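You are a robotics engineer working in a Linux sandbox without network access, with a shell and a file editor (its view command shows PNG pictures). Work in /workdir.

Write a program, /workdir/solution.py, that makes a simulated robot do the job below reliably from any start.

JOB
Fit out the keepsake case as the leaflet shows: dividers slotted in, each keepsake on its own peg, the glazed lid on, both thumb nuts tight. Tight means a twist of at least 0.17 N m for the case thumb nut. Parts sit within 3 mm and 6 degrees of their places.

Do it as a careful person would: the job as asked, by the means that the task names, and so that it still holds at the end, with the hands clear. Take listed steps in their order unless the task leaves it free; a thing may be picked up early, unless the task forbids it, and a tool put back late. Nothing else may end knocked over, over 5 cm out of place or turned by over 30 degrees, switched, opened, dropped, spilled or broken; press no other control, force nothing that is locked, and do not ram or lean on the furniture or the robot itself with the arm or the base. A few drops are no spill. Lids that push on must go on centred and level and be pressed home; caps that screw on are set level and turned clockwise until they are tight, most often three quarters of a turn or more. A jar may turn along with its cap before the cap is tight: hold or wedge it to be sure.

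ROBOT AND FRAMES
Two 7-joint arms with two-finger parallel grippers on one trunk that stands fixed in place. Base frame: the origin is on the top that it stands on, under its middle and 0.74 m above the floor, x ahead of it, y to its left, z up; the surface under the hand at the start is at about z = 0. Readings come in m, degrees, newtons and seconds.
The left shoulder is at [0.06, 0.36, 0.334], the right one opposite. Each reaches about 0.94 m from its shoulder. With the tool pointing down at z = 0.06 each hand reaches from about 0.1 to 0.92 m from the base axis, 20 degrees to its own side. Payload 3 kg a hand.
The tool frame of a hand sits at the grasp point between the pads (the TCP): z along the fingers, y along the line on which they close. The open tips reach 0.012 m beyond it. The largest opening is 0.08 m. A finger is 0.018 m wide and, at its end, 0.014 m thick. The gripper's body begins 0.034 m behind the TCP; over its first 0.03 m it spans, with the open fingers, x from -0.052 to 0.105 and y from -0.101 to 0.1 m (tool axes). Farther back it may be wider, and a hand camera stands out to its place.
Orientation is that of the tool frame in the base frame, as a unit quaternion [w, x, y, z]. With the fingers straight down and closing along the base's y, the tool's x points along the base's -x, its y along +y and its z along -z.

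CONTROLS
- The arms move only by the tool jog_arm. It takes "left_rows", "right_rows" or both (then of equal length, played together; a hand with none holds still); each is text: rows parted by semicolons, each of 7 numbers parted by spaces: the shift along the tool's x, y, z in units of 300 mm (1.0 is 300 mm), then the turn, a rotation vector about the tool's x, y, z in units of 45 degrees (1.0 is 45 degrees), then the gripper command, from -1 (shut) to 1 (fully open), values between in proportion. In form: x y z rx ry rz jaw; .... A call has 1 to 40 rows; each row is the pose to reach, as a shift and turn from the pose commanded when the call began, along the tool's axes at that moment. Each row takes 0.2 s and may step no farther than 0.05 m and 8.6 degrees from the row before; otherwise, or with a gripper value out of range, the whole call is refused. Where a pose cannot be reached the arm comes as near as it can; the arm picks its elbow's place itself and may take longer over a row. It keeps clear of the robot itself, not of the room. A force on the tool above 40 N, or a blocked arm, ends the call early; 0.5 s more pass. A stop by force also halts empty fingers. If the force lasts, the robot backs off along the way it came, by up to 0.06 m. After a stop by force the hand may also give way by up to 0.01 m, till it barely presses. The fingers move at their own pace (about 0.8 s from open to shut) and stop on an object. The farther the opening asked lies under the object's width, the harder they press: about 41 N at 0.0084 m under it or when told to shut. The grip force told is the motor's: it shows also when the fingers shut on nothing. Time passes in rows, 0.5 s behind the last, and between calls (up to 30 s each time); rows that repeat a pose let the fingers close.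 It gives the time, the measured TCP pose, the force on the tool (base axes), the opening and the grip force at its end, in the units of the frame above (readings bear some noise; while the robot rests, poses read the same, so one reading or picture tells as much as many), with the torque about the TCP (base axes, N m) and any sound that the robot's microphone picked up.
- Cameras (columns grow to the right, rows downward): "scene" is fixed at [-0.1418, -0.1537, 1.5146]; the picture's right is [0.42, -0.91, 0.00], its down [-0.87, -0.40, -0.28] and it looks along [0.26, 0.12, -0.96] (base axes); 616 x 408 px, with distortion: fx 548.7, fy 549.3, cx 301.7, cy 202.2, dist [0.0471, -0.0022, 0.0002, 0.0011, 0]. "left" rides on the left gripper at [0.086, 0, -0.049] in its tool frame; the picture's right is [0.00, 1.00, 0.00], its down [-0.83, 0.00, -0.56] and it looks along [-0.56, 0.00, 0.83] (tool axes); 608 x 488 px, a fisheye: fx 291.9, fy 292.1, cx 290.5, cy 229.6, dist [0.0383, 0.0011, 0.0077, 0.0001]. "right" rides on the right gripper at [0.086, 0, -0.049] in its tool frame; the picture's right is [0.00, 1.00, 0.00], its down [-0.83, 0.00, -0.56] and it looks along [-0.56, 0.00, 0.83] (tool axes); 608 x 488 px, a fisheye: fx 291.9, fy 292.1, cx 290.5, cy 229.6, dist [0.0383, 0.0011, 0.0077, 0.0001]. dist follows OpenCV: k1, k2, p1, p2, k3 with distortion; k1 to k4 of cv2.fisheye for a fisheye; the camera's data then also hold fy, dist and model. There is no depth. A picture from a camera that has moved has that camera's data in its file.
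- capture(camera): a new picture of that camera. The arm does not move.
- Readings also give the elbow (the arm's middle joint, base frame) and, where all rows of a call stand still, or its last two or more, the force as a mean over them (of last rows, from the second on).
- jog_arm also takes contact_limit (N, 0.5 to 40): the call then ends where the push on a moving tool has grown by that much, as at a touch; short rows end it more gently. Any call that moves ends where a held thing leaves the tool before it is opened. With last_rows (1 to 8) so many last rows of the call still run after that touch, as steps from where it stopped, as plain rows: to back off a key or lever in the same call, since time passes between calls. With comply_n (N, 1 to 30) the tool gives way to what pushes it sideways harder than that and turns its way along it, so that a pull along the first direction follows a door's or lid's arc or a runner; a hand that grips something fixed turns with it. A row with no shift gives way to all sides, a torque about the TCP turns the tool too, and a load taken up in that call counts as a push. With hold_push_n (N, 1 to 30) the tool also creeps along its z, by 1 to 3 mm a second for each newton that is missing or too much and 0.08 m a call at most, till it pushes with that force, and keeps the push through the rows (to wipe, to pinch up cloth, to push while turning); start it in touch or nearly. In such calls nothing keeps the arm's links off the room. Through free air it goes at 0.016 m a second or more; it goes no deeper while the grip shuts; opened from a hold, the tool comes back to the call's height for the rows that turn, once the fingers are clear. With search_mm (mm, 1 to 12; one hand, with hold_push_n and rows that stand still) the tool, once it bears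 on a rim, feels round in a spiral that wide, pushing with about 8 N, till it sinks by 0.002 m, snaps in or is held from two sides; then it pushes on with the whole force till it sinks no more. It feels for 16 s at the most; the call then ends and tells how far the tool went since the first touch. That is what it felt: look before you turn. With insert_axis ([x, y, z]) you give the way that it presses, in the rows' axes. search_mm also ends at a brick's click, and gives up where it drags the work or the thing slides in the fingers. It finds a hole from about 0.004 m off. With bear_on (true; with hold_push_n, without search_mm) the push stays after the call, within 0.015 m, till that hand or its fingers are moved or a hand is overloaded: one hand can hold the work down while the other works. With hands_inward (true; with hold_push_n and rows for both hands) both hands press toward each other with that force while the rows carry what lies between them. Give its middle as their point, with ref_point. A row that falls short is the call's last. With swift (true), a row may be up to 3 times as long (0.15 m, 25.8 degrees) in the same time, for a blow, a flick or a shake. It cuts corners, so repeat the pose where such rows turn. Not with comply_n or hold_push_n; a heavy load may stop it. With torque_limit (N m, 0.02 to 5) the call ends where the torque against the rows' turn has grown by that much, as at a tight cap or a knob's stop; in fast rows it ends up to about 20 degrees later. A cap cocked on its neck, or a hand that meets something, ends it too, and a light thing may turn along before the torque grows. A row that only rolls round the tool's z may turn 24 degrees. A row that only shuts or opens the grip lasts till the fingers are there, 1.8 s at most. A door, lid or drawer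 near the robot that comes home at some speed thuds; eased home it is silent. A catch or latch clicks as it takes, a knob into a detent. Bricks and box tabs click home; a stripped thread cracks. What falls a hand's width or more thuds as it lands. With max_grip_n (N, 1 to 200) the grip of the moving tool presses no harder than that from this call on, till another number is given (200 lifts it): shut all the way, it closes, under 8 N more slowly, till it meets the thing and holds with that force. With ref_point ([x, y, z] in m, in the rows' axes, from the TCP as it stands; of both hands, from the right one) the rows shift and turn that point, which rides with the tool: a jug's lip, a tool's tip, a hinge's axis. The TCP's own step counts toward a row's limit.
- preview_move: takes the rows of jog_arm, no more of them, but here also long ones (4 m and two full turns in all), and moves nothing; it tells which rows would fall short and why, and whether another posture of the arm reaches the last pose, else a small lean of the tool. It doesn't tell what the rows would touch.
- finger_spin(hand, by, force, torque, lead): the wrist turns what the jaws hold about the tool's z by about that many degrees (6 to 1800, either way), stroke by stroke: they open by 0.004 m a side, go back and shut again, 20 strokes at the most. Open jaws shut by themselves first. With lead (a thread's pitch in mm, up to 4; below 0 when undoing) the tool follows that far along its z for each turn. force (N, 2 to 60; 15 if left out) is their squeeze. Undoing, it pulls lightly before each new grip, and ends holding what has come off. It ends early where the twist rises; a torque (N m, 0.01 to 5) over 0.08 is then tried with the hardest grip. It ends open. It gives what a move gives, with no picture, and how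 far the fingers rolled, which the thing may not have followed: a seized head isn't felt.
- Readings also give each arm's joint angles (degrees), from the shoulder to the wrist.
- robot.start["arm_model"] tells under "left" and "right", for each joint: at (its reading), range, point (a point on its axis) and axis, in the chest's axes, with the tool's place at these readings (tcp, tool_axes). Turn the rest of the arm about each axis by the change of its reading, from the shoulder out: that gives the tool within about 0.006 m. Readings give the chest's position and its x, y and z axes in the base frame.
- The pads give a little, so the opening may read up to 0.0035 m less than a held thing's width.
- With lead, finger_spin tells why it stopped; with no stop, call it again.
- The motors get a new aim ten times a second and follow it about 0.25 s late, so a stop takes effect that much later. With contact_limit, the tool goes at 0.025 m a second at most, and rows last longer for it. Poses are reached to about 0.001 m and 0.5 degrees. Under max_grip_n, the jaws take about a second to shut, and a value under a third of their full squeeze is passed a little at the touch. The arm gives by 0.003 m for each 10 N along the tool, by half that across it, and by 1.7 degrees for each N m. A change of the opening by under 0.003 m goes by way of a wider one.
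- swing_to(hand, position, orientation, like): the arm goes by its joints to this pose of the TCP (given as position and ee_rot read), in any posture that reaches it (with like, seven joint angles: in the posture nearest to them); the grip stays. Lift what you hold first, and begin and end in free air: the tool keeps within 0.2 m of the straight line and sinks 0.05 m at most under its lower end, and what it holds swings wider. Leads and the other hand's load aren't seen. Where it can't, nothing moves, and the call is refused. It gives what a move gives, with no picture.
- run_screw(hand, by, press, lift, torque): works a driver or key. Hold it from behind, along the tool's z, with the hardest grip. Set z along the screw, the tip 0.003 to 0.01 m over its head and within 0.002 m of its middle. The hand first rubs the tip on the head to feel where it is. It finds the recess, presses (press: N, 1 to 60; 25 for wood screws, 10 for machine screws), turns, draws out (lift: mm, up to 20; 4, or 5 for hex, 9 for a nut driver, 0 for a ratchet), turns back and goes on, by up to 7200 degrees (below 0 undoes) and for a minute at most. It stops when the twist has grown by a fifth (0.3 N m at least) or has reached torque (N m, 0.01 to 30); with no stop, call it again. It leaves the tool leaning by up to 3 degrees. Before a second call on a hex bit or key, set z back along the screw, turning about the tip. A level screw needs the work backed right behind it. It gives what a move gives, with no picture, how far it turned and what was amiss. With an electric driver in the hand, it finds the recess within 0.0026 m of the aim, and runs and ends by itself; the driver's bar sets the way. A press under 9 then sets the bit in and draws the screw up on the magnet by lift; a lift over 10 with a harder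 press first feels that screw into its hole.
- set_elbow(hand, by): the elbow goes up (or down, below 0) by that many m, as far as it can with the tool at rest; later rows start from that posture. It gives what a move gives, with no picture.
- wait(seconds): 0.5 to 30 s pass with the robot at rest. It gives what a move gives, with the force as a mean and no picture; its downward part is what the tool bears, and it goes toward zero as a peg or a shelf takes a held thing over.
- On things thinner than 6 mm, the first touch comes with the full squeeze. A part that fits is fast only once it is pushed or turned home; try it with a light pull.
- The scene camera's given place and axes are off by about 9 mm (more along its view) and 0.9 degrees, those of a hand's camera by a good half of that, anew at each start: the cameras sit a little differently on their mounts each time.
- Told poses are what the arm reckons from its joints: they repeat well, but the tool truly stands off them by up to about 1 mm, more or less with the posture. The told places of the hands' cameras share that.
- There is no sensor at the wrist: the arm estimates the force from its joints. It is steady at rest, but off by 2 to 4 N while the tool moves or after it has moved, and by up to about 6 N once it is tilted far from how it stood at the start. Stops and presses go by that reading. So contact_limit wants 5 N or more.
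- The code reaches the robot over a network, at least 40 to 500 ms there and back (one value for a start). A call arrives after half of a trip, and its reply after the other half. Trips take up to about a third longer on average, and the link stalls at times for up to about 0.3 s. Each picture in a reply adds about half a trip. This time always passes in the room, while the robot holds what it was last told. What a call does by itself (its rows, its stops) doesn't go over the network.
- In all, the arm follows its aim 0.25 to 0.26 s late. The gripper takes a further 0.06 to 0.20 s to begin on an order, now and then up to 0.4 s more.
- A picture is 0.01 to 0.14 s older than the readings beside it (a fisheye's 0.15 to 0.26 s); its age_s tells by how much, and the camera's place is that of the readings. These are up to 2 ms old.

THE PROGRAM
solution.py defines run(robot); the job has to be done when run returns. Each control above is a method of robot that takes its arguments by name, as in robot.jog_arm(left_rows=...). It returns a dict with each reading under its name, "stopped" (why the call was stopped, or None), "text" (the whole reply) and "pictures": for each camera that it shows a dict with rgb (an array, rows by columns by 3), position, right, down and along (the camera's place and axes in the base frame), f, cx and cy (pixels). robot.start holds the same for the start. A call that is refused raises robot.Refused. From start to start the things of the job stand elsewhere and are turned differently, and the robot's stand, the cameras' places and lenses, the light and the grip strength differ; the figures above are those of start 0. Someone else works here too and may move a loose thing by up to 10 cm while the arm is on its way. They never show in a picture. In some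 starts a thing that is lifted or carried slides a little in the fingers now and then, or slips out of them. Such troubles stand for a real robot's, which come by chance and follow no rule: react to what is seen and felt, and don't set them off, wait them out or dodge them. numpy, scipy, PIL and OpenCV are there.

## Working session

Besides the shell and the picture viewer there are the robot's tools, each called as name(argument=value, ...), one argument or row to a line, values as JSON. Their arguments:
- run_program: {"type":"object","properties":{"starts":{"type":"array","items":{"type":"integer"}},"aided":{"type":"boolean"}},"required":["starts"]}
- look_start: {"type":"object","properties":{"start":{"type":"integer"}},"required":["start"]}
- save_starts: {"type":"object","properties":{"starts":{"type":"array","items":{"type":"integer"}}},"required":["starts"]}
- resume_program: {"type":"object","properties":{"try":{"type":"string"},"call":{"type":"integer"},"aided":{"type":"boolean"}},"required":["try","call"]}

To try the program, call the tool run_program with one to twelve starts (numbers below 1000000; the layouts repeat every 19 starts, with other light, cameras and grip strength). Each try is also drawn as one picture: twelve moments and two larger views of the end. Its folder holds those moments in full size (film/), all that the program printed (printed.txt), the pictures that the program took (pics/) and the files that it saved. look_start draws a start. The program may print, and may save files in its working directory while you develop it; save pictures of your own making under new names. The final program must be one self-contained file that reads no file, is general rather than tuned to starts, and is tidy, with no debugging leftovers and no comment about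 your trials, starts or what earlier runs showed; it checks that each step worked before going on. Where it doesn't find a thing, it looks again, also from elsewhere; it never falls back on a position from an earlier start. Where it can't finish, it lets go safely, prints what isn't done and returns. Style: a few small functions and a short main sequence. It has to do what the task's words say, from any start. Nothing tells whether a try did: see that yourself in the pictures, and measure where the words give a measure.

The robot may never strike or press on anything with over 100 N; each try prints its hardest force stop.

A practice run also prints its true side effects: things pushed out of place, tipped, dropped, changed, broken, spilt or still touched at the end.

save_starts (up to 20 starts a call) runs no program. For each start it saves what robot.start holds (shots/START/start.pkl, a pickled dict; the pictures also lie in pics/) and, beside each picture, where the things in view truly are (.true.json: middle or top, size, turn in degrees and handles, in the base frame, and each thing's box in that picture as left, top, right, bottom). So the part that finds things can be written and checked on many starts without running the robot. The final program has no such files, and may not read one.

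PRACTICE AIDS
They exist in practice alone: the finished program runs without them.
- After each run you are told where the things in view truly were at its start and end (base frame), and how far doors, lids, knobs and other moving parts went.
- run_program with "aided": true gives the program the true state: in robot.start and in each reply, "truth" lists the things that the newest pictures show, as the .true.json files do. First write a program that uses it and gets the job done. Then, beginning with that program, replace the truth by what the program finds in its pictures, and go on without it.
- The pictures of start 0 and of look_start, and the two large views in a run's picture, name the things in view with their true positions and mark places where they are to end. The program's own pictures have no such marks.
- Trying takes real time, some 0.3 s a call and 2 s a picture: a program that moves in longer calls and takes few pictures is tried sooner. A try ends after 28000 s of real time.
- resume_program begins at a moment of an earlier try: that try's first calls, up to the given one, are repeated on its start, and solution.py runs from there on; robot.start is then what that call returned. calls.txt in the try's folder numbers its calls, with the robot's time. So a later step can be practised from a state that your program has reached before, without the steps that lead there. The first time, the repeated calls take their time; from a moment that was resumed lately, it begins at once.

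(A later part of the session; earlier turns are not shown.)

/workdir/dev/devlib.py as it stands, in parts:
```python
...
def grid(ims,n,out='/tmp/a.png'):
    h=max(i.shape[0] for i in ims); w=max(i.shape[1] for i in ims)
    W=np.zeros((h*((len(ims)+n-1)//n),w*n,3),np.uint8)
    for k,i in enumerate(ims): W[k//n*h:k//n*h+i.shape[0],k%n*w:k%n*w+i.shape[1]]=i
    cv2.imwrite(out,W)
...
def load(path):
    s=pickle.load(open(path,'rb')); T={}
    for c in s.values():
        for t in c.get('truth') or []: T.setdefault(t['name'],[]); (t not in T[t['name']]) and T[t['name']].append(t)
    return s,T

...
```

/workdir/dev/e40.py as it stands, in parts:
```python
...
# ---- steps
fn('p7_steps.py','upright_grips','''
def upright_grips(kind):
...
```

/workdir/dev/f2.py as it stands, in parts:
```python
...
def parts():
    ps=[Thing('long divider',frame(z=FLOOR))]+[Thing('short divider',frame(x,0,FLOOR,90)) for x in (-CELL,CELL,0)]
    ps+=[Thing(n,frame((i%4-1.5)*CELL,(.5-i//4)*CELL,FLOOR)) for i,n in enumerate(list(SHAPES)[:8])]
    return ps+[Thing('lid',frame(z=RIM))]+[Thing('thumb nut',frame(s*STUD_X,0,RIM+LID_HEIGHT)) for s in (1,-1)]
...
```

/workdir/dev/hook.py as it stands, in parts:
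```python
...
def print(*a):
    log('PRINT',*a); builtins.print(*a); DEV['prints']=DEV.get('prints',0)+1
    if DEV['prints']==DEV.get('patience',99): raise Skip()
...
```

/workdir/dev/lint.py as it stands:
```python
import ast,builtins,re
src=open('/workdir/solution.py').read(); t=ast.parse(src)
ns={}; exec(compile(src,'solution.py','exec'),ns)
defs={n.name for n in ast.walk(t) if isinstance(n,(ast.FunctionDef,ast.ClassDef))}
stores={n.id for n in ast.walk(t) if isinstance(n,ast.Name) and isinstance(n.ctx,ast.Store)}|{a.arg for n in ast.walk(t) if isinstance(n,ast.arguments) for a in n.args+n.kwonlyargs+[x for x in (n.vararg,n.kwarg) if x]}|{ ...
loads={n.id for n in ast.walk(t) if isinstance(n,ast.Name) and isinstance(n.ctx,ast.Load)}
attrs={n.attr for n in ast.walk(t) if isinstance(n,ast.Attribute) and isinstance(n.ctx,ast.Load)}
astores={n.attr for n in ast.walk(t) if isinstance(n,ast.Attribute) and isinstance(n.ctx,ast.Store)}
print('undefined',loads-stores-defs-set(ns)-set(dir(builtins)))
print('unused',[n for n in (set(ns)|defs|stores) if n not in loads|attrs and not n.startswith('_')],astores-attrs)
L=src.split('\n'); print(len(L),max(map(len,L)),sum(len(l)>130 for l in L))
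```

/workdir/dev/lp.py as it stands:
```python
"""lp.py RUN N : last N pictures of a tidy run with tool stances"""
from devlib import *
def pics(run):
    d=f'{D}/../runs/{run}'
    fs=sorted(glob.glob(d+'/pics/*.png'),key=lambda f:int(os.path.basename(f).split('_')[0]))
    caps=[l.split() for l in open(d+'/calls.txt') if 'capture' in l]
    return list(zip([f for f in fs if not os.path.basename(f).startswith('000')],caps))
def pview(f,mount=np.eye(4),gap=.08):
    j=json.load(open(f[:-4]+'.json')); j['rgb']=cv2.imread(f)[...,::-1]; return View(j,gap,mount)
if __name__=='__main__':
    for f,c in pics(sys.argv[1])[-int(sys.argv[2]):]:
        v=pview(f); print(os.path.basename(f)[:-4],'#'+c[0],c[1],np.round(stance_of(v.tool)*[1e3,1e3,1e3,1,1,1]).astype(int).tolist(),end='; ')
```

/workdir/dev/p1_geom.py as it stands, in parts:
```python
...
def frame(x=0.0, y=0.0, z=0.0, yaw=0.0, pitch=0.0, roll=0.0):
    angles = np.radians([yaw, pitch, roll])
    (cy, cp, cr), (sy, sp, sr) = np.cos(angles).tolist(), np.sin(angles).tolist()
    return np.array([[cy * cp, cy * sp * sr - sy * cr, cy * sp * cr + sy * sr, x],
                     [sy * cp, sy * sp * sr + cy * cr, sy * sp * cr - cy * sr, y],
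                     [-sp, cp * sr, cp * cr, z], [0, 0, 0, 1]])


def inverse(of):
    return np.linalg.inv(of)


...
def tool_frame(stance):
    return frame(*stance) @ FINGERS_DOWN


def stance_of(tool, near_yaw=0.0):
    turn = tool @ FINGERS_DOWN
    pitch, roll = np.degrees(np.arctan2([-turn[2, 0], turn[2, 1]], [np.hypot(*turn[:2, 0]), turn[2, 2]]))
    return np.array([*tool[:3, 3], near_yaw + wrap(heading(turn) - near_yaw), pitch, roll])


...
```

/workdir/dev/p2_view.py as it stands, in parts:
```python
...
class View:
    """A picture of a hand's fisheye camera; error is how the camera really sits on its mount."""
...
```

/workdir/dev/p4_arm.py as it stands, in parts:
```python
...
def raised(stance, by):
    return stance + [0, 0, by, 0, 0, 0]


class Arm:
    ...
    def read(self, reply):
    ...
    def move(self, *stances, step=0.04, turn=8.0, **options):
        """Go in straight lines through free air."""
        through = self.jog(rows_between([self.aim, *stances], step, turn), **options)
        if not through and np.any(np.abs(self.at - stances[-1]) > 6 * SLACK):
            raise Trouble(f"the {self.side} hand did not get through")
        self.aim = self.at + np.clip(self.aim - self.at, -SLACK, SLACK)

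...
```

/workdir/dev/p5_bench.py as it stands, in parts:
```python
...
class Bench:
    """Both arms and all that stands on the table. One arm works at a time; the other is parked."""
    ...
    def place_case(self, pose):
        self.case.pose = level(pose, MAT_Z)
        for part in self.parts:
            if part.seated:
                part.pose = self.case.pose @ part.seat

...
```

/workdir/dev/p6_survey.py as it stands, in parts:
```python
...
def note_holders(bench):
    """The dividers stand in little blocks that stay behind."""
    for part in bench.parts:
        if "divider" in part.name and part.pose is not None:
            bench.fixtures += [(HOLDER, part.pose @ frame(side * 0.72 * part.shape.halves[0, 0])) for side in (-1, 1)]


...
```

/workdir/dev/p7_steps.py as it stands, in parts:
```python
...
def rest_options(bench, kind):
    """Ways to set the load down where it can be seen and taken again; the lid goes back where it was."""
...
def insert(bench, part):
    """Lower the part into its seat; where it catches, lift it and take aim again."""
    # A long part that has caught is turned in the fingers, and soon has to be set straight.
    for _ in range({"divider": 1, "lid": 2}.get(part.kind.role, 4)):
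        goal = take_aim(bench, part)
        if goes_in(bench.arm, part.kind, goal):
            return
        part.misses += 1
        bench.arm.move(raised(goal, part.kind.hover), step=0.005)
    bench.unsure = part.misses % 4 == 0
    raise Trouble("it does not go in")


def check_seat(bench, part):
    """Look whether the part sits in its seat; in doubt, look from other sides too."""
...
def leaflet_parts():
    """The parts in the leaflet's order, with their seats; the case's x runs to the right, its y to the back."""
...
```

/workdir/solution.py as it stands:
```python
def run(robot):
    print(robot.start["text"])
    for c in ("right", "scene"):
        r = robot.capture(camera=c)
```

```bash
cd /workdir/dev; cat p[0-9]_*.py > ../solution.py; mkdir -p bak/044; cp p[0-9]_*.py bak/044/; python lint.py; diff <(cat bak/038/p[0-9]_*.py) ../solution.py; python -c "
import runpy; m=runpy.run_path('../solution.py'); print([(k.name,round(k.collar,4),round(k.hold,4),round(k.hover,4)) for k in m['KINDS'].values()])"
```

```text
undefined set()
unused ['run'] set()
1454 130 0
452c452,453
<     seat at the height entry, may go in with one of the leans, and is in when it has come down to home.
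---
>     seat at the height entry, may go in with one of the leans, and is in when it has come down to home. The fingers
>     have to open past the width of its collar before they rise.
456c457
<                  entry=7.5, home=4.5, leans=(0,)):
---
>                  entry=7.5, home=4.5, leans=(0,), collar=0):
461c462
<         self.hold, self.waist, self.entry, self.home = hold * MM, waist * MM, entry * MM, home * MM
---
>         self.hold, self.waist, self.entry, self.home, self.collar = np.array([hold, waist, entry, home, collar]) * MM
621,622c622,623
<     Kind("chess pawn", SHAPES["chess pawn"], ("black",), hold=32, waist=30.5),
<     Kind("toy lighthouse", SHAPES["toy lighthouse"], ("red", 8, 13), ("red", 31.5, 39), hold=31, waist=26),
---
>     Kind("chess pawn", SHAPES["chess pawn"], ("black",), hold=32, waist=30.5, collar=19.6),
>     Kind("toy lighthouse", SHAPES["toy lighthouse"], ("red", 8, 13), ("red", 31.5, 39), hold=31, waist=26, collar=21),
1223c1224
<     arm.grip(arm.opening + (0.012 if kind.role == "lid" else 3.5 * MM))
---
>     arm.grip(max(arm.opening + (0.012 if kind.role == "lid" else 3.5 * MM), kind.collar + 3 * MM))
1267c1268
<     kind, hand = part.kind, hand_points(bench.arm.opening + MM)
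---
>     kind, hand = part.kind, hand_points(max(bench.arm.opening, part.kind.collar) + MM)
[('case', np.float64(0.0), np.float64(0.0), np.float64(0.0165)), ('mat', np.float64(0.0), np.float64(0.0), np.float64(0.0165)), ('long divider', np.float64(0.0), np.float64(0.026), np.float64(0.05)), ('short divider', np.float64(0.0), np.float64(0.026), np.float64(0.05)), ('lid', np.float64(0.0), np.float64(0.0175), np.float64(0.033)), ('urchin shell', np.float64(0.0), np.float64(0.021), np.float64(0.0495)), ('pine cone', np.float64(0.0), np.float64(0.025), np.float64(0.0495)), ('thread reel', np.float64(0.0), np.float64(0.033), np.float64(0.0495)), ('table bell', np.float64(0.0), np.float64(0.033), np.float64(0.0495)), ('bottle cork', np.float64(0.0), np.float64(0.033), np.float64(0.0495)), ('chess pawn', np.float64(0.0196), np.float64(0.032), np.float64(0.0495)), ('toy lighthouse', np.float64(0.021), np.float64(0.031), np.float64(0.0495)), ('painted egg', np.float64(0.0), np.float64(0.026), np.float64(0.0495)), ('thumb nut', np.float64(0.0), np.float64(0.0155), np.float64(0.017))]
```

run_program(
  starts=[5700,5702,5704,5707,5708,5710,5711,5712,5714,5717],
)

```text
start 5700: the program ran to its end; ended at 1845 s after 915 calls; force stops 2, the hardest at 40 N; side effects: none; picture: runs/044_start5700/film.png
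truly, at the start (base frame, m): keepsake case middle [0.407, 0.115, 0.046], turned -90.0 degrees; long divider middle [0.289, 0.115, 0.022], turned -90.0 degrees; short divider middle [0.242, 0.195, 0.022], turned -90.0 degrees; short divider middle [0.242, 0.035, 0.022], turned -90.0 degrees; short divider middle [0.197, 0.115, 0.022], turned -90.0 degrees; urchin shell middle [0.272, -0.251, 0.011], turned 7.0 degrees; pine cone middle [0.385, -0.061, 0.028], turned -72.0 degrees; thread reel middle [0.131, 0.072, 0.016], turned 82.0 degrees; table bell middle [0.297, -0.053, 0.027], turned -177.0 degrees; bottle cork middle [0.472, -0.221, 0.027], turned -78.0 degrees; chess pawn middle [0.402, -0.107, 0.028], turned -66.0 degrees; toy lighthouse middle [0.176, -0.193, 0.028], turned -145.0 degrees; painted egg middle [0.115, -0.097, 0.017], turned 172.0 degrees; glazed case lid middle [0.368, 0.452, 0.017], turned -49.0 degrees; case thumb nut middle [0.453, -0.095, 0.014], turned 23.0 degrees; case thumb nut middle [0.4, -0.189, 0.014], turned -60.0 degrees
truly, at the end (base frame, m): keepsake case middle [0.404, 0.113, 0.046], turned -90.0 degrees; long divider middle [0.405, 0.113, 0.03], turned -90.0 degrees; short divider middle [0.405, 0.051, 0.03], turned 0.0 degrees; short divider middle [0.404, 0.175, 0.03], turned 0.0 degrees; short divider middle [0.405, 0.113, 0.03], turned 0.0 degrees; urchin shell middle [0.435, 0.206, 0.028], turned 50.0 degrees; pine cone middle [0.435, 0.144, 0.036], turned -57.0 degrees; thread reel middle [0.436, 0.082, 0.033], turned 80.0 degrees; table bell middle [0.437, 0.02, 0.035], turned -148.0 degrees; bottle cork middle [0.373, 0.206, 0.035], turned -97.0 degrees; chess pawn middle [0.373, 0.144, 0.036], turned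 -23.0 degrees; toy lighthouse middle [0.374, 0.082, 0.036], turned -70.0 degrees; painted egg middle [0.374, 0.02, 0.034], turned -146.0 degrees; glazed case lid middle [0.404, 0.113, 0.067], turned -90.0 degrees; case thumb nut middle [0.405, -0.02, 0.08], turned -33.0 degrees; case thumb nut middle [0.403, 0.246, 0.08], turned 138.0 degrees
pine cone: it is not where it was
pine cone: the left hand did not get through
pine cone: the right hand did not get through
pine cone: the right hand did not get through
The case is fitted out.

start 5702: the program ran to its end; ended at 887 s after 482 calls; force stops 1, the hardest at 40 N; side effects: kc case on the floor; kc long on the floor; kc short0 on the floor; kc short1 on the floor; kc short2 on the floor; kc urchin on the floor; picture: runs/044_start5702/film.png
truly, at the start (base frame, m): keepsake case middle [0.407, 0.115, 0.046], turned -90.0 degrees; long divider middle [0.289, 0.115, 0.022], turned -90.0 degrees; short divider middle [0.242, 0.195, 0.022], turned -90.0 degrees; short divider middle [0.242, 0.035, 0.022], turned -90.0 degrees; short divider middle [0.197, 0.115, 0.022], turned -90.0 degrees; urchin shell middle [0.13, -0.103, 0.011], turned -102.0 degrees; pine cone middle [0.289, -0.281, 0.019], turned 52.0 degrees; thread reel middle [0.212, -0.223, 0.025], turned 83.0 degrees; table bell middle [0.429, -0.186, 0.027], turned -16.0 degrees; bottle cork middle [0.576, -0.16, 0.018], turned 119.0 degrees; chess pawn middle [0.439, -0.267, 0.01], turned 0.0 degrees; toy lighthouse middle [0.436, -0.121, 0.028], turned 0.0 degrees; painted egg middle [0.278, -0.174, 0.026], turned -23.0 degrees; glazed case lid middle [0.273, 0.393, 0.017], turned 173.0 degrees; case thumb nut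 middle [0.202, -0.068, 0.014], turned -17.0 degrees; keepsake leaflet middle [0.63, 0.115, 0.133], turned -90.0 degrees
truly, at the end (base frame, m): pine cone middle [0.289, -0.281, 0.019], turned 52.0 degrees; thread reel middle [0.212, -0.223, 0.025], turned 83.0 degrees; table bell middle [0.429, -0.186, 0.027], turned -16.0 degrees; bottle cork middle [0.569, -0.29, 0.018], turned 109.0 degrees; chess pawn middle [0.439, -0.267, 0.01], turned 0.0 degrees; toy lighthouse middle [0.436, -0.121, 0.028], turned 0.0 degrees; painted egg middle [0.278, -0.174, 0.026], turned -23.0 degrees; glazed case lid middle [0.273, 0.393, 0.017], turned 173.0 degrees; case thumb nut middle [0.077, -0.074, 0.005], turned 134.0 degrees; case thumb nut middle [0.202, -0.068, 0.014], turned -17.0 degrees
urchin shell: it does not sit in its place
No look from there: the left hand did not get through
Stopped: the urchin shell could not be put in its place
Not done: urchin shell, pine cone, thread reel, table bell, bottle cork, chess pawn, toy lighthouse, painted egg, lid, thumb nut, thumb nut

start 5704: the program ran to its end; ended at 1848 s after 843 calls; force stops 0; side effects: none; picture: runs/044_start5704/film.png
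truly, at the start (base frame, m): keepsake case middle [0.4, 0.118, 0.046], turned -90.0 degrees; long divider middle [0.282, 0.117, 0.022], turned -90.0 degrees; short divider middle [0.235, 0.197, 0.022], turned -90.0 degrees; short divider middle [0.236, 0.037, 0.022], turned -90.0 degrees; short divider middle [0.19, 0.117, 0.022], turned -90.0 degrees; urchin shell middle [0.288, -0.12, 0.02], turned -24.0 degrees; pine cone middle [0.226, -0.246, 0.019], turned 101.0 degrees; thread reel middle [0.609, -0.151, 0.016], turned -86.0 degrees; table bell middle [0.267, -0.19, 0.027], turned -67.0 degrees; bottle cork middle [0.497, -0.197, 0.027], turned 5.0 degrees; chess pawn middle [0.126, -0.012, 0.01], turned 109.0 degrees; toy lighthouse middle [0.29, -0.268, 0.011], turned 178.0 degrees; painted egg middle [0.378, -0.262, 0.017], turned -126.0 degrees; glazed case lid middle [0.288, 0.401, 0.017], turned -167.0 degrees; case thumb nut middle [0.089, 0.159, 0.005], turned -177.0 degrees; case thumb nut middle [0.091, -0.114, 0.005], turned 21.0 degrees
truly, at the end (base frame, m): keepsake case middle [0.394, 0.118, 0.046], turned -91.0 degrees; long divider middle [0.394, 0.118, 0.03], turned -91.0 degrees; short divider middle [0.393, 0.056, 0.03], turned -1.0 degrees; short divider middle [0.396, 0.18, 0.03], turned 179.0 degrees; short divider middle [0.394, 0.118, 0.03], turned -1.0 degrees; urchin shell middle [0.427, 0.21, 0.028], turned 64.0 degrees; pine cone middle [0.425, 0.149, 0.036], turned -110.0 degrees; thread reel middle [0.424, 0.087, 0.033], turned 77.0 degrees; table bell middle [0.423, 0.024, 0.035], turned -68.0 degrees; bottle cork middle [0.366, 0.212, 0.035], turned 50.0 degrees; chess pawn middle [0.364, 0.15, 0.036], turned 143.0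 degrees; toy lighthouse middle [0.362, 0.088, 0.036], turned -107.0 degrees; painted egg middle [0.36, 0.026, 0.034], turned -68.0 degrees; glazed case lid middle [0.394, 0.118, 0.067], turned -91.0 degrees; case thumb nut middle [0.397, 0.251, 0.08], turned 119.0 degrees; case thumb nut middle [0.391, -0.015, 0.08], turned 15.0 degrees
The case is fitted out.

start 5707: the program ran to its end; ended at 1908 s after 803 calls; force stops 0; side effects: none; picture: runs/044_start5707/film.png
truly, at the start (base frame, m): keepsake case middle [0.407, 0.215, 0.046], turned -90.0 degrees; long divider middle [0.289, 0.215, 0.022], turned -90.0 degrees; short divider middle [0.242, 0.295, 0.022], turned -90.0 degrees; short divider middle [0.242, 0.135, 0.022], turned -90.0 degrees; short divider middle [0.197, 0.215, 0.022], turned -90.0 degrees; urchin shell middle [0.589, -0.084, 0.011], turned -168.0 degrees; pine cone middle [0.265, -0.128, 0.028], turned 176.0 degrees; thread reel middle [0.127, -0.027, 0.013], turned -101.0 degrees; table bell middle [0.247, -0.172, 0.018], turned -100.0 degrees; bottle cork middle [0.185, -0.133, 0.027], turned -91.0 degrees; chess pawn middle [0.22, 0.035, 0.028], turned 51.0 degrees; toy lighthouse middle [0.515, -0.119, 0.028], turned 159.0 degrees; painted egg middle [0.152, 0.25, 0.017], turned -76.0 degrees; glazed case lid middle [0.386, 0.544, 0.017], turned -64.0 degrees; case thumb nut middle [0.118, -0.113, 0.005], turned -61.0 degrees; case thumb nut middle [0.09, 0.213, 0.005], turned -16.0 degrees
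truly, at the end (base frame, m): keepsake case middle [0.403, 0.226, 0.046], turned -90.0 degrees; long divider middle [0.403, 0.226, 0.03], turned -90.0 degrees; short divider middle [0.403, 0.164, 0.03], turned 0.0 degrees; short divider middle [0.403, 0.288, 0.03], turned 0.0 degrees; short divider middle [0.403, 0.226, 0.03], turned 0.0 degrees; urchin shell middle [0.433, 0.319, 0.028], turned -168.0 degrees; pine cone middle [0.433, 0.258, 0.036], turned -49.0 degrees; thread reel middle [0.434, 0.195, 0.033], turned -71.0 degrees; table bell middle [0.434, 0.133, 0.035], turned -100.0 degrees; bottle cork middle [0.37, 0.319, 0.035], turned -76.0 degrees; chess pawn middle [0.372, 0.257, 0.036], turned 111.0 degrees; toy lighthouse middle [0.371, 0.195, 0.036], turned -170.0 degrees; painted egg middle [0.373, 0.133, 0.034], turned -91.0 degrees; glazed case lid middle [0.403, 0.226, 0.067], turned -90.0 degrees; case thumb nut middle [0.403, 0.093, 0.08], turned -63.0 degrees; case thumb nut middle [0.402, 0.359, 0.08], turned 11.0 degrees
thread reel: it is not where it was
The case is fitted out.

start 5708: the program ran to its end; ended at 1984 s after 839 calls; force stops 0; side effects: none; picture: runs/044_start5708/film.png
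truly, at the start (base frame, m): keepsake case middle [0.407, 0.065, 0.046], turned -90.0 degrees; long divider middle [0.289, 0.065, 0.022], turned -90.0 degrees; short divider middle [0.242, 0.145, 0.022], turned -90.0 degrees; short divider middle [0.242, -0.015, 0.022], turned -90.0 degrees; short divider middle [0.197, 0.065, 0.022], turned -90.0 degrees; urchin shell middle [0.2, -0.111, 0.02], turned 27.0 degrees; pine cone middle [0.117, -0.07, 0.019], turned -99.0 degrees; thread reel middle [0.272, -0.33, 0.013], turned 170.0 degrees; table bell middle [0.285, -0.132, 0.027], turned -70.0 degrees; bottle cork middle [0.435, -0.331, 0.018], turned -148.0 degrees; chess pawn middle [0.374, -0.196, 0.028], turned -130.0 degrees; toy lighthouse middle [0.553, -0.254, 0.011], turned 87.0 degrees; painted egg middle [0.42, -0.14, 0.026], turned 24.0 degrees; glazed case lid middle [0.317, 0.34, 0.017], turned -15.0 degrees; case thumb nut middle [0.156, -0.206, 0.005], turned -138.0 degrees; case thumb nut middle [0.438, -0.207, 0.014], turned 57.0 degrees
truly, at the end (base frame, m): keepsake case middle [0.401, 0.067, 0.046], turned -91.0 degrees; long divider middle [0.401, 0.067, 0.03], turned -91.0 degrees; short divider middle [0.4, 0.005, 0.03], turned 179.0 degrees; short divider middle [0.401, 0.067, 0.03], turned -1.0 degrees; short divider middle [0.403, 0.129, 0.03], turned 179.0 degrees; urchin shell middle [0.435, 0.159, 0.028], turned 130.0 degrees; pine cone middle [0.433, 0.097, 0.036], turned -102.0 degrees; thread reel middle [0.431, 0.035, 0.033], turned 99.0 degrees; table bell middle [0.43, -0.027, 0.035], turned -72.0 degrees; bottle cork middle [0.372, 0.161, 0.035], turned -166.0 degrees; chess pawn middle [0.371, 0.098, 0.036], turned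 -84.0 degrees; toy lighthouse middle [0.369, 0.037, 0.036], turned 106.0 degrees; painted egg middle [0.368, -0.025, 0.034], turned 111.0 degrees; glazed case lid middle [0.401, 0.067, 0.067], turned -92.0 degrees; case thumb nut middle [0.397, -0.066, 0.08], turned 112.0 degrees; case thumb nut middle [0.404, 0.2, 0.08], turned 96.0 degrees
thumb nut: the left hand did not get through
thumb nut: it is not where it was
The case is fitted out.

start 5710: the program ran to its end; ended at 1704 s after 705 calls; force stops 1, the hardest at 40 N; side effects: none; picture: runs/044_start5710/film.png
truly, at the start (base frame, m): keepsake case middle [0.407, 0.215, 0.046], turned -90.0 degrees; long divider middle [0.289, 0.215, 0.022], turned -90.0 degrees; short divider middle [0.242, 0.295, 0.022], turned -90.0 degrees; short divider middle [0.242, 0.135, 0.022], turned -90.0 degrees; short divider middle [0.197, 0.215, 0.022], turned -90.0 degrees; urchin shell middle [0.432, -0.101, 0.02], turned 30.0 degrees; pine cone middle [0.464, -0.179, 0.019], turned 43.0 degrees; thread reel middle [0.115, -0.008, 0.016], turned -25.0 degrees; table bell middle [0.309, -0.1, 0.027], turned 15.0 degrees; bottle cork middle [0.077, -0.127, 0.018], turned -170.0 degrees; chess pawn middle [0.329, -0.186, 0.019], turned 43.0 degrees; toy lighthouse middle [0.52, -0.047, 0.028], turned 74.0 degrees; painted egg middle [0.143, 0.073, 0.017], turned 97.0 degrees; glazed case lid middle [0.347, 0.475, 0.017], turned 0.0 degrees; case thumb nut middle [0.307, -0.01, 0.014], turned -32.0 degrees; case thumb nut middle [0.158, 0.212, 0.005], turned 19.0 degrees
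truly, at the end (base frame, m): keepsake case middle [0.399, 0.222, 0.046], turned -88.0 degrees; long divider middle [0.399, 0.222, 0.03], turned -88.0 degrees; short divider middle [0.402, 0.161, 0.03], turned 2.0 degrees; short divider middle [0.397, 0.284, 0.03], turned 3.0 degrees; short divider middle [0.4, 0.223, 0.03], turned 3.0 degrees; urchin shell middle [0.427, 0.316, 0.028], turned 107.0 degrees; pine cone middle [0.428, 0.255, 0.036], turned 166.0 degrees; thread reel middle [0.431, 0.192, 0.033], turned 113.0 degrees; table bell middle [0.434, 0.131, 0.035], turned 49.0 degrees; bottle cork middle [0.365, 0.314, 0.035], turned -93.0 degrees; chess pawn middle [0.367, 0.253, 0.036], turned 120.0 degrees; toy lighthouse middle [0.37, 0.191, 0.036], turned 122.0 degrees; painted egg middle [0.373, 0.129, 0.034], turned 144.0 degrees; glazed case lid middle [0.4, 0.222, 0.067], turned -87.0 degrees; case thumb nut middle [0.394, 0.355, 0.08], turned -33.0 degrees; case thumb nut middle [0.405, 0.09, 0.08], turned 67.0 degrees
thumb nut: the right hand did not get through
thumb nut: it is not where it was
The case is fitted out.

start 5711: the program ran to its end; ended at 1281 s after 584 calls; force stops 0; side effects: none; picture: runs/044_start5711/film.png
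truly, at the start (base frame, m): keepsake case middle [0.407, 0.215, 0.046], turned -90.0 degrees; long divider middle [0.289, 0.215, 0.022], turned -90.0 degrees; short divider middle [0.242, 0.295, 0.022], turned -90.0 degrees; short divider middle [0.242, 0.135, 0.022], turned -90.0 degrees; short divider middle [0.197, 0.215, 0.022], turned -90.0 degrees; urchin shell middle [0.294, -0.182, 0.011], turned -57.0 degrees; pine cone middle [0.2, -0.162, 0.019], turned -21.0 degrees; thread reel middle [0.242, -0.062, 0.025], turned 47.0 degrees; table bell middle [0.19, 0.11, 0.027], turned 32.0 degrees; bottle cork middle [0.55, -0.096, 0.018], turned -162.0 degrees; chess pawn middle [0.188, -0.097, 0.028], turned -152.0 degrees; toy lighthouse middle [0.454, -0.014, 0.028], turned -36.0 degrees; painted egg middle [0.409, -0.109, 0.026], turned 112.0 degrees; glazed case lid middle [0.288, 0.536, 0.017], turned 150.0 degrees; case thumb nut middle [0.43, -0.177, 0.005], turned 146.0 degrees; case thumb nut middle [0.352, -0.175, 0.005], turned -77.0 degrees
truly, at the end (base frame, m): keepsake case middle [0.405, 0.213, 0.046], turned -91.0 degrees; long divider middle [0.406, 0.213, 0.03], turned -91.0 degrees; short divider middle [0.407, 0.275, 0.03], turned 179.0 degrees; short divider middle [0.405, 0.214, 0.03], turned -1.0 degrees; short divider middle [0.404, 0.151, 0.03], turned 179.0 degrees; urchin shell middle [0.439, 0.305, 0.028], turned 32.0 degrees; pine cone middle [0.437, 0.243, 0.036], turned 83.0 degrees; thread reel middle [0.436, 0.181, 0.033], turned 167.0 degrees; table bell middle [0.434, 0.12, 0.035], turned -14.0 degrees; bottle cork middle [0.376, 0.307, 0.035], turned 152.0 degrees; chess pawn middle [0.363, 0.228, 0.035], turned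 37.0 degrees; toy lighthouse middle [0.374, 0.183, 0.036], turned 24.0 degrees; painted egg middle [0.373, 0.121, 0.034], turned 156.0 degrees; glazed case lid middle [0.406, 0.214, 0.067], turned 89.0 degrees; case thumb nut middle [0.402, 0.08, 0.08], turned 164.0 degrees; case thumb nut middle [0.408, 0.346, 0.08], turned -45.0 degrees
The case is fitted out.

start 5712: the program ran to its end; ended at 1536 s after 621 calls; force stops 0; side effects: none; picture: runs/044_start5712/film.png
truly, at the start (base frame, m): keepsake case middle [0.407, 0.115, 0.046], turned -90.0 degrees; long divider middle [0.289, 0.115, 0.022], turned -90.0 degrees; short divider middle [0.242, 0.195, 0.022], turned -90.0 degrees; short divider middle [0.242, 0.035, 0.022], turned -90.0 degrees; short divider middle [0.197, 0.115, 0.022], turned -90.0 degrees; urchin shell middle [0.537, -0.131, 0.011], turned -94.0 degrees; pine cone middle [0.079, -0.126, 0.019], turned -177.0 degrees; thread reel middle [0.131, -0.063, 0.016], turned -50.0 degrees; table bell middle [0.366, -0.317, 0.018], turned -103.0 degrees; bottle cork middle [0.452, -0.091, 0.027], turned -137.0 degrees; chess pawn middle [0.144, 0.134, 0.019], turned 142.0 degrees; toy lighthouse middle [0.219, -0.223, 0.028], turned -176.0 degrees; painted egg middle [0.47, -0.162, 0.026], turned 107.0 degrees; glazed case lid middle [0.339, 0.475, 0.016], turned -162.0 degrees; case thumb nut middle [0.511, -0.232, 0.014], turned 49.0 degrees; case thumb nut middle [0.221, -0.061, 0.014], turned -173.0 degrees
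truly, at the end (base frame, m): keepsake case middle [0.399, 0.113, 0.046], turned -91.0 degrees; long divider middle [0.399, 0.113, 0.03], turned -91.0 degrees; short divider middle [0.398, 0.052, 0.03], turned 179.0 degrees; short divider middle [0.399, 0.114, 0.03], turned -1.0 degrees; short divider middle [0.4, 0.175, 0.03], turned -1.0 degrees; urchin shell middle [0.431, 0.206, 0.028], turned -141.0 degrees; pine cone middle [0.431, 0.144, 0.036], turned -58.0 degrees; thread reel middle [0.429, 0.082, 0.033], turned -20.0 degrees; table bell middle [0.428, 0.021, 0.035], turned -85.0 degrees; bottle cork middle [0.369, 0.207, 0.035], turned -152.0 degrees; chess pawn middle [0.368, 0.145, 0.036], turned 66.0 degrees; toy lighthouse middle [0.367, 0.083, 0.036], turned -102.0 degrees; painted egg middle [0.367, 0.022, 0.034], turned 153.0 degrees; glazed case lid middle [0.399, 0.114, 0.067], turned 89.0 degrees; case thumb nut middle [0.401, 0.246, 0.08], turned 67.0 degrees; case thumb nut middle [0.397, -0.02, 0.08], turned -126.0 degrees
thumb nut: it is not where it was
The case is fitted out.

start 5714: the program ran to its end; ended at 220 s after 120 calls; force stops 0; side effects: kc long is still touched; picture: runs/044_start5714/film.png
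truly, at the start (base frame, m): keepsake case middle [0.404, 0.172, 0.046], turned 81.0 degrees; long divider middle [0.289, 0.215, 0.022], turned -90.0 degrees; short divider middle [0.242, 0.295, 0.022], turned -90.0 degrees; short divider middle [0.242, 0.135, 0.022], turned -90.0 degrees; short divider middle [0.197, 0.215, 0.022], turned -90.0 degrees; urchin shell middle [0.108, 0.132, 0.011], turned -102.0 degrees; pine cone middle [0.416, -0.061, 0.028], turned -42.0 degrees; thread reel middle [0.258, -0.175, 0.016], turned -29.0 degrees; table bell middle [0.382, -0.166, 0.018], turned 90.0 degrees; bottle cork middle [0.53, -0.149, 0.018], turned -26.0 degrees; chess pawn middle [0.107, 0.04, 0.019], turned 1.0 degrees; toy lighthouse middle [0.431, -0.009, 0.028], turned 179.0 degrees; painted egg middle [0.187, -0.132, 0.026], turned 94.0 degrees; glazed case lid middle [0.302, 0.529, 0.017], turned 130.0 degrees; case thumb nut middle [0.208, 0.077, 0.014], turned 12.0 degrees; case thumb nut middle [0.338, -0.052, 0.014], turned 105.0 degrees
truly, at the end (base frame, m): keepsake case middle [0.404, 0.174, 0.046], turned 81.0 degrees; long divider middle [0.433, -0.621, 0.372], turned 180.0 degrees; short divider middle [0.242, 0.295, 0.022], turned -90.0 degrees; short divider middle [0.242, 0.135, 0.022], turned -90.0 degrees; short divider middle [0.197, 0.215, 0.022], turned -90.0 degrees; urchin shell middle [0.108, 0.132, 0.011], turned -102.0 degrees; pine cone middle [0.416, -0.061, 0.028], turned -42.0 degrees; thread reel middle [0.258, -0.175, 0.016], turned -29.0 degrees; table bell middle [0.382, -0.166, 0.018], turned 90.0 degrees; bottle cork middle [0.53, -0.149, 0.018], turned -26.0 degrees; chess pawn middle [0.107, 0.04, 0.019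], turned 1.0 degrees; toy lighthouse middle [0.431, -0.009, 0.028], turned 179.0 degrees; painted egg middle [0.187, -0.132, 0.026], turned 94.0 degrees; glazed case lid middle [0.302, 0.529, 0.017], turned 130.0 degrees; case thumb nut middle [0.208, 0.077, 0.014], turned 12.0 degrees; case thumb nut middle [0.338, -0.052, 0.014], turned 105.0 degrees
long divider: it does not go in
The hand does not come free: no hand finds room to get there
long divider: no hand finds room to get there
The hand does not come free: no hand finds room to get there
long divider: no hand finds room to get there
The hand does not come free: no hand finds room to get there
long divider: no hand finds room to get there
The hand does not come free: no hand finds room to get there
long divider: no hand finds room to get there
The hand does not come free: no hand finds room to get there
long divider: no hand finds room to get there
The hand does not come free: no hand finds room to get there
long divider: no hand finds room to get there
The hand does not come free: no hand finds room to get there
long divider: no hand finds room to get there
The hand does not come free: no hand finds room to get there
long divider: no hand finds room to get there
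The hand does not come free: no hand finds room to get there
long divider: no hand finds room to get there
The hand does not come free: no hand finds room to get there
long divider: no hand finds room to get there
The hand does not come free: no hand finds room to get there
long divider: no hand finds room to get there
The hand does not come free: no hand finds room to get there
Stopped: the long divider could not be put in its place
The hand does not come free: no hand finds room to get there
Not done: long divider, short divider, short divider, short divider, urchin shell, pine cone, thread reel, table bell, bottle cork, chess pawn, toy lighthouse, painted egg, lid, thumb nut, thumb nut

start 5717: the program ran to its end; ended at 1574 s after 792 calls; force stops 0; side effects: none; picture: runs/044_start5717/film.png
truly, at the start (base frame, m): keepsake case middle [0.407, 0.215, 0.046], turned -90.0 degrees; long divider middle [0.289, 0.215, 0.022], turned -90.0 degrees; short divider middle [0.242, 0.295, 0.022], turned -90.0 degrees; short divider middle [0.242, 0.135, 0.022], turned -90.0 degrees; short divider middle [0.197, 0.215, 0.022], turned -90.0 degrees; urchin shell middle [0.211, 0.033, 0.02], turned -127.0 degrees; pine cone middle [0.078, -0.054, 0.019], turned 75.0 degrees; thread reel middle [0.114, 0.103, 0.016], turned -144.0 degrees; table bell middle [0.42, -0.131, 0.027], turned 170.0 degrees; bottle cork middle [0.577, -0.054, 0.018], turned -99.0 degrees; chess pawn middle [0.226, -0.161, 0.019], turned -105.0 degrees; toy lighthouse middle [0.55, -0.088, 0.011], turned -86.0 degrees; glazed case lid middle [0.346, 0.559, 0.017], turned -48.0 degrees; case thumb nut middle [0.21, -0.113, 0.014], turned 2.0 degrees; keepsake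 leaflet middle [0.63, 0.215, 0.133], turned -90.0 degrees; keepsake project board middle [0.347, 0.215, 0.01], turned -90.0 degrees
truly, at the end (base frame, m): keepsake case middle [0.396, 0.231, 0.046], turned -88.0 degrees; long divider middle [0.396, 0.231, 0.03], turned -87.0 degrees; short divider middle [0.396, 0.231, 0.03], turned 3.0 degrees; short divider middle [0.399, 0.169, 0.03], turned 3.0 degrees; short divider middle [0.393, 0.292, 0.03], turned 2.0 degrees; urchin shell middle [0.422, 0.324, 0.028], turned -110.0 degrees; pine cone middle [0.426, 0.263, 0.036], turned -163.0 degrees; thread reel middle [0.428, 0.201, 0.033], turned -52.0 degrees; table bell middle [0.431, 0.139, 0.035], turned -169.0 degrees; bottle cork middle [0.361, 0.322, 0.035], turned -7.0 degrees; chess pawn middle [0.363, 0.26, 0.036], turned -73.0 degrees; toy lighthouse middle [0.367, 0.198, 0.036], turned 178.0 degrees; painted egg middle [0.369, 0.137, 0.034], turned -153.0 degrees; glazed case lid middle [0.396, 0.231, 0.067], turned -88.0 degrees; case thumb nut middle [0.402, 0.098, 0.08], turned 22.0 degrees; case thumb nut middle [0.39, 0.364, 0.08], turned 77.0 degrees
short divider: it does not go in
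The case is fitted out.
```

```bash
cd /workdir/dev; export OMP_NUM_THREADS=1 OPENBLAS_NUM_THREADS=1; timeout 60 python - <<'E'
from lp import *
ims=[]
def st(f):
    j=json.load(open(f[:-4]+'.json')); j['rgb']=np.zeros((488,608,3),np.uint8); return np.round(stance_of(View(j,.08,np.eye(4)).tool)*[1e3,1e3,1e3,1,1,1]).astype(int).tolist()
def add(f,c):
    im=cv2.resize(cv2.imread(f),(456,366)); t=f.split('start')[1][:4]+' #'+c[0]+' '+str(st(f)); cv2.putText(im,t,(4,16),0,0.45,(0,255,255),1); ims.append(im)
P=pics('044_start5702'); k=[i for i,(f,c) in enumerate(P)]
for f,c in P[34:42]: add(f,c)
P=pics('044_start5714')
for f,c in P[-4:]: add(f,c)
P=pics('044_start5711')
idx=[i for i,(f,c) in enumerate(P) if abs(st(f)[0]-375)<12 and abs(st(f)[1]-245)<12 and st(f)[2]<125 and int(c[0])>300]
for i in idx[:4]: add(*P[i])
grid(ims,4)
E
```

```text
(no output)
```

View /tmp/a.png

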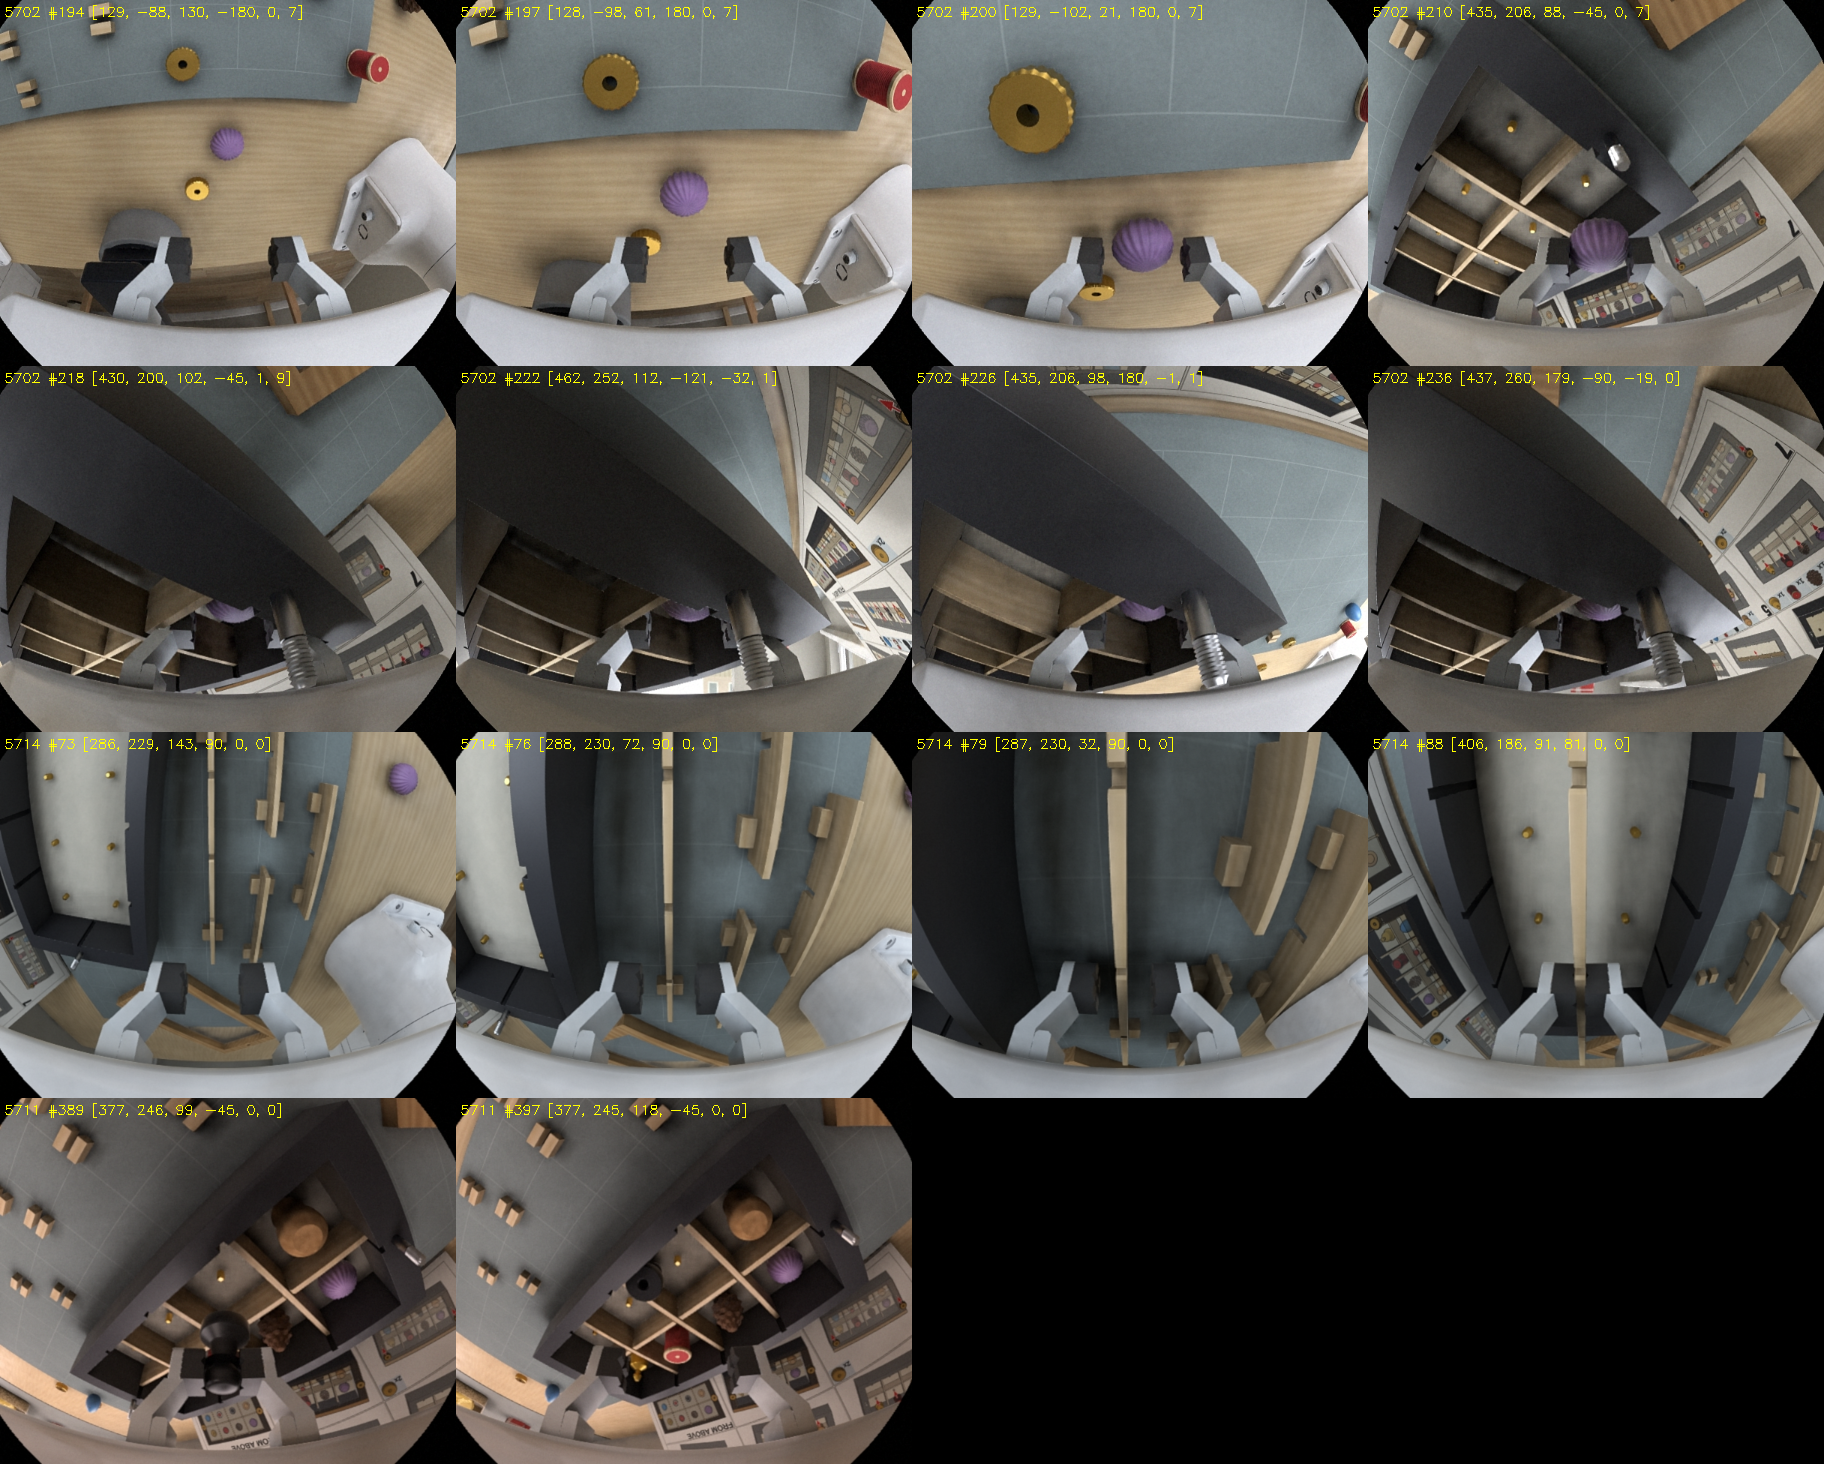

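```bash
cd /workdir/dev; export OMP_NUM_THREADS=1 OPENBLAS_NUM_THREADS=1; python - <<'E'
def rep(f,a,b):
    s=open(f).read(); assert s.count(a)==1,(f,a,s.count(a)); open(f,'w').write(s.replace(a,b))
rep('p7_steps.py','''    # A long part that has caught is turned in the fingers, and soon has to be set straight.
    for _ in range({"divider": 1, "lid": 2}.get(part.kind.role, 4)):
''','''    for tries in range(1, 5):
''')
rep('p7_steps.py','''        bench.arm.move(raised(goal, part.kind.hover), step=0.005)
''','''        bench.arm.move(raised(goal, part.kind.hover), step=0.005)
        # A long part that has caught is turned in the fingers, and is soon set straight if there is a place for that.
        if tries == {"divider": 1, "lid": 2}.get(part.kind.role):
            if any(cost < np.inf for cost, _, _ in rest_options(bench, part.kind)):
                break
''')
E
cat p[0-9]_*.py > /tmp/new.py; cat > /tmp/t.py <<'E'
import sys, glob, pickle, types, numpy as np
sys.path.insert(0,'/tmp'); import new as S
start=pickle.load(open(sorted(glob.glob('/workdir/shots/*/start.pkl'))[0],'rb'))
def trial(case,n):
    b=S.Bench(types.SimpleNamespace(start=start),S.leaflet_parts())
    b.mat=S.frame(0.347,0.215,0,-90); b.place_case(case)
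    for p,(x,y) in zip(b.parts,[(.289,.215),(.242,.295),(.242,.135),(.197,.215)]): p.pose=S.frame(x,y,S.MAT_Z,-90)
    S.note_holders(b)
    part=b.parts[n]; part.pose=None; b.load=part; b.in_hand=S.inverse(part.kind.handles[0]); b.taken_at=S.tool_frame([.3,.5,.02,0,0,0])
    S.take_aim=lambda b,p: np.zeros(6); S.goes_in=lambda *a: False; b.arm.move=lambda *a,**k: None
    try: S.insert(b,part)
    except S.Trouble as t: print(part.name,'tries',part.misses,t)
for n in (0,3,4,12,13): trial(S.frame(.407,.215,0,-90),n)
trial(S.frame(.404,.172,0,-99),0)
E
timeout 90 python /tmp/t.py && cp /tmp/new.py ../solution.py; python lint.py; diff <(cat bak/044/p[0-9]_*.py) ../solution.py
```

```text
long divider tries 4 it does not go in
short divider tries 4 it does not go in
urchin shell tries 4 it does not go in
lid tries 2 it does not go in
thumb nut tries 4 it does not go in
long divider tries 4 it does not go in
undefined set()
unused ['run'] set()
1457 130 0
1316,1317c1316
<     # A long part that has caught is turned in the fingers, and soon has to be set straight.
<     for _ in range({"divider": 1, "lid": 2}.get(part.kind.role, 4)):
---
>     for tries in range(1, 5):
1322a1322,1325
>         # A long part that has caught is turned in the fingers, and is soon set straight if there is a place for that.
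>         if tries == {"divider": 1, "lid": 2}.get(part.kind.role):
>             if any(cost < np.inf for cost, _, _ in rest_options(bench, part.kind)):
>                 break
```

```bash
cd /workdir/dev; export OMP_NUM_THREADS=1 OPENBLAS_NUM_THREADS=1; grep -n "^MAT\b\|^MAT =\|^MAT_Z\|MAT_Z =" p1_geom.py; python - <<'E'
s=open('/tmp/t.py').read()
s=s.replace("    part=b.parts[n];","    for p in b.parts[:n]: p.seated=True\n    b.place_case(case)\n    part=b.parts[n];").replace("for n in (0,3,4,12,13)","for n in (0,1,2,3)")
s=s.replace("    S.take_aim=","    print(' rests',sum(c<np.inf for c,_,_ in S.rest_options(b,part.kind)))\n    S.take_aim=")
open('/tmp/t.py','w').write(s)
E
timeout 90 python /tmp/t.py
```

```text
190:MAT_Z = 0.009
198:MAT = Block((0, 0, 350, 700, 0, 9))
 rests 0
long divider tries 4 it does not go in
 rests 0
short divider tries 4 it does not go in
 rests 0
short divider tries 4 it does not go in
 rests 0
short divider tries 4 it does not go in
 rests 0
long divider tries 4 it does not go in
```

```bash
cd /workdir/dev; export OMP_NUM_THREADS=1 OPENBLAS_NUM_THREADS=1; sed -i 's/S.frame(0.347,0.215,0,-90)/S.frame(0.347,0.215,0,0)/' /tmp/t.py; timeout 90 python /tmp/t.py
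```

```text
 rests 35
long divider tries 1 it does not go in
 rests 137
short divider tries 1 it does not go in
 rests 140
short divider tries 1 it does not go in
 rests 140
short divider tries 1 it does not go in
 rests 21
long divider tries 1 it does not go in
```

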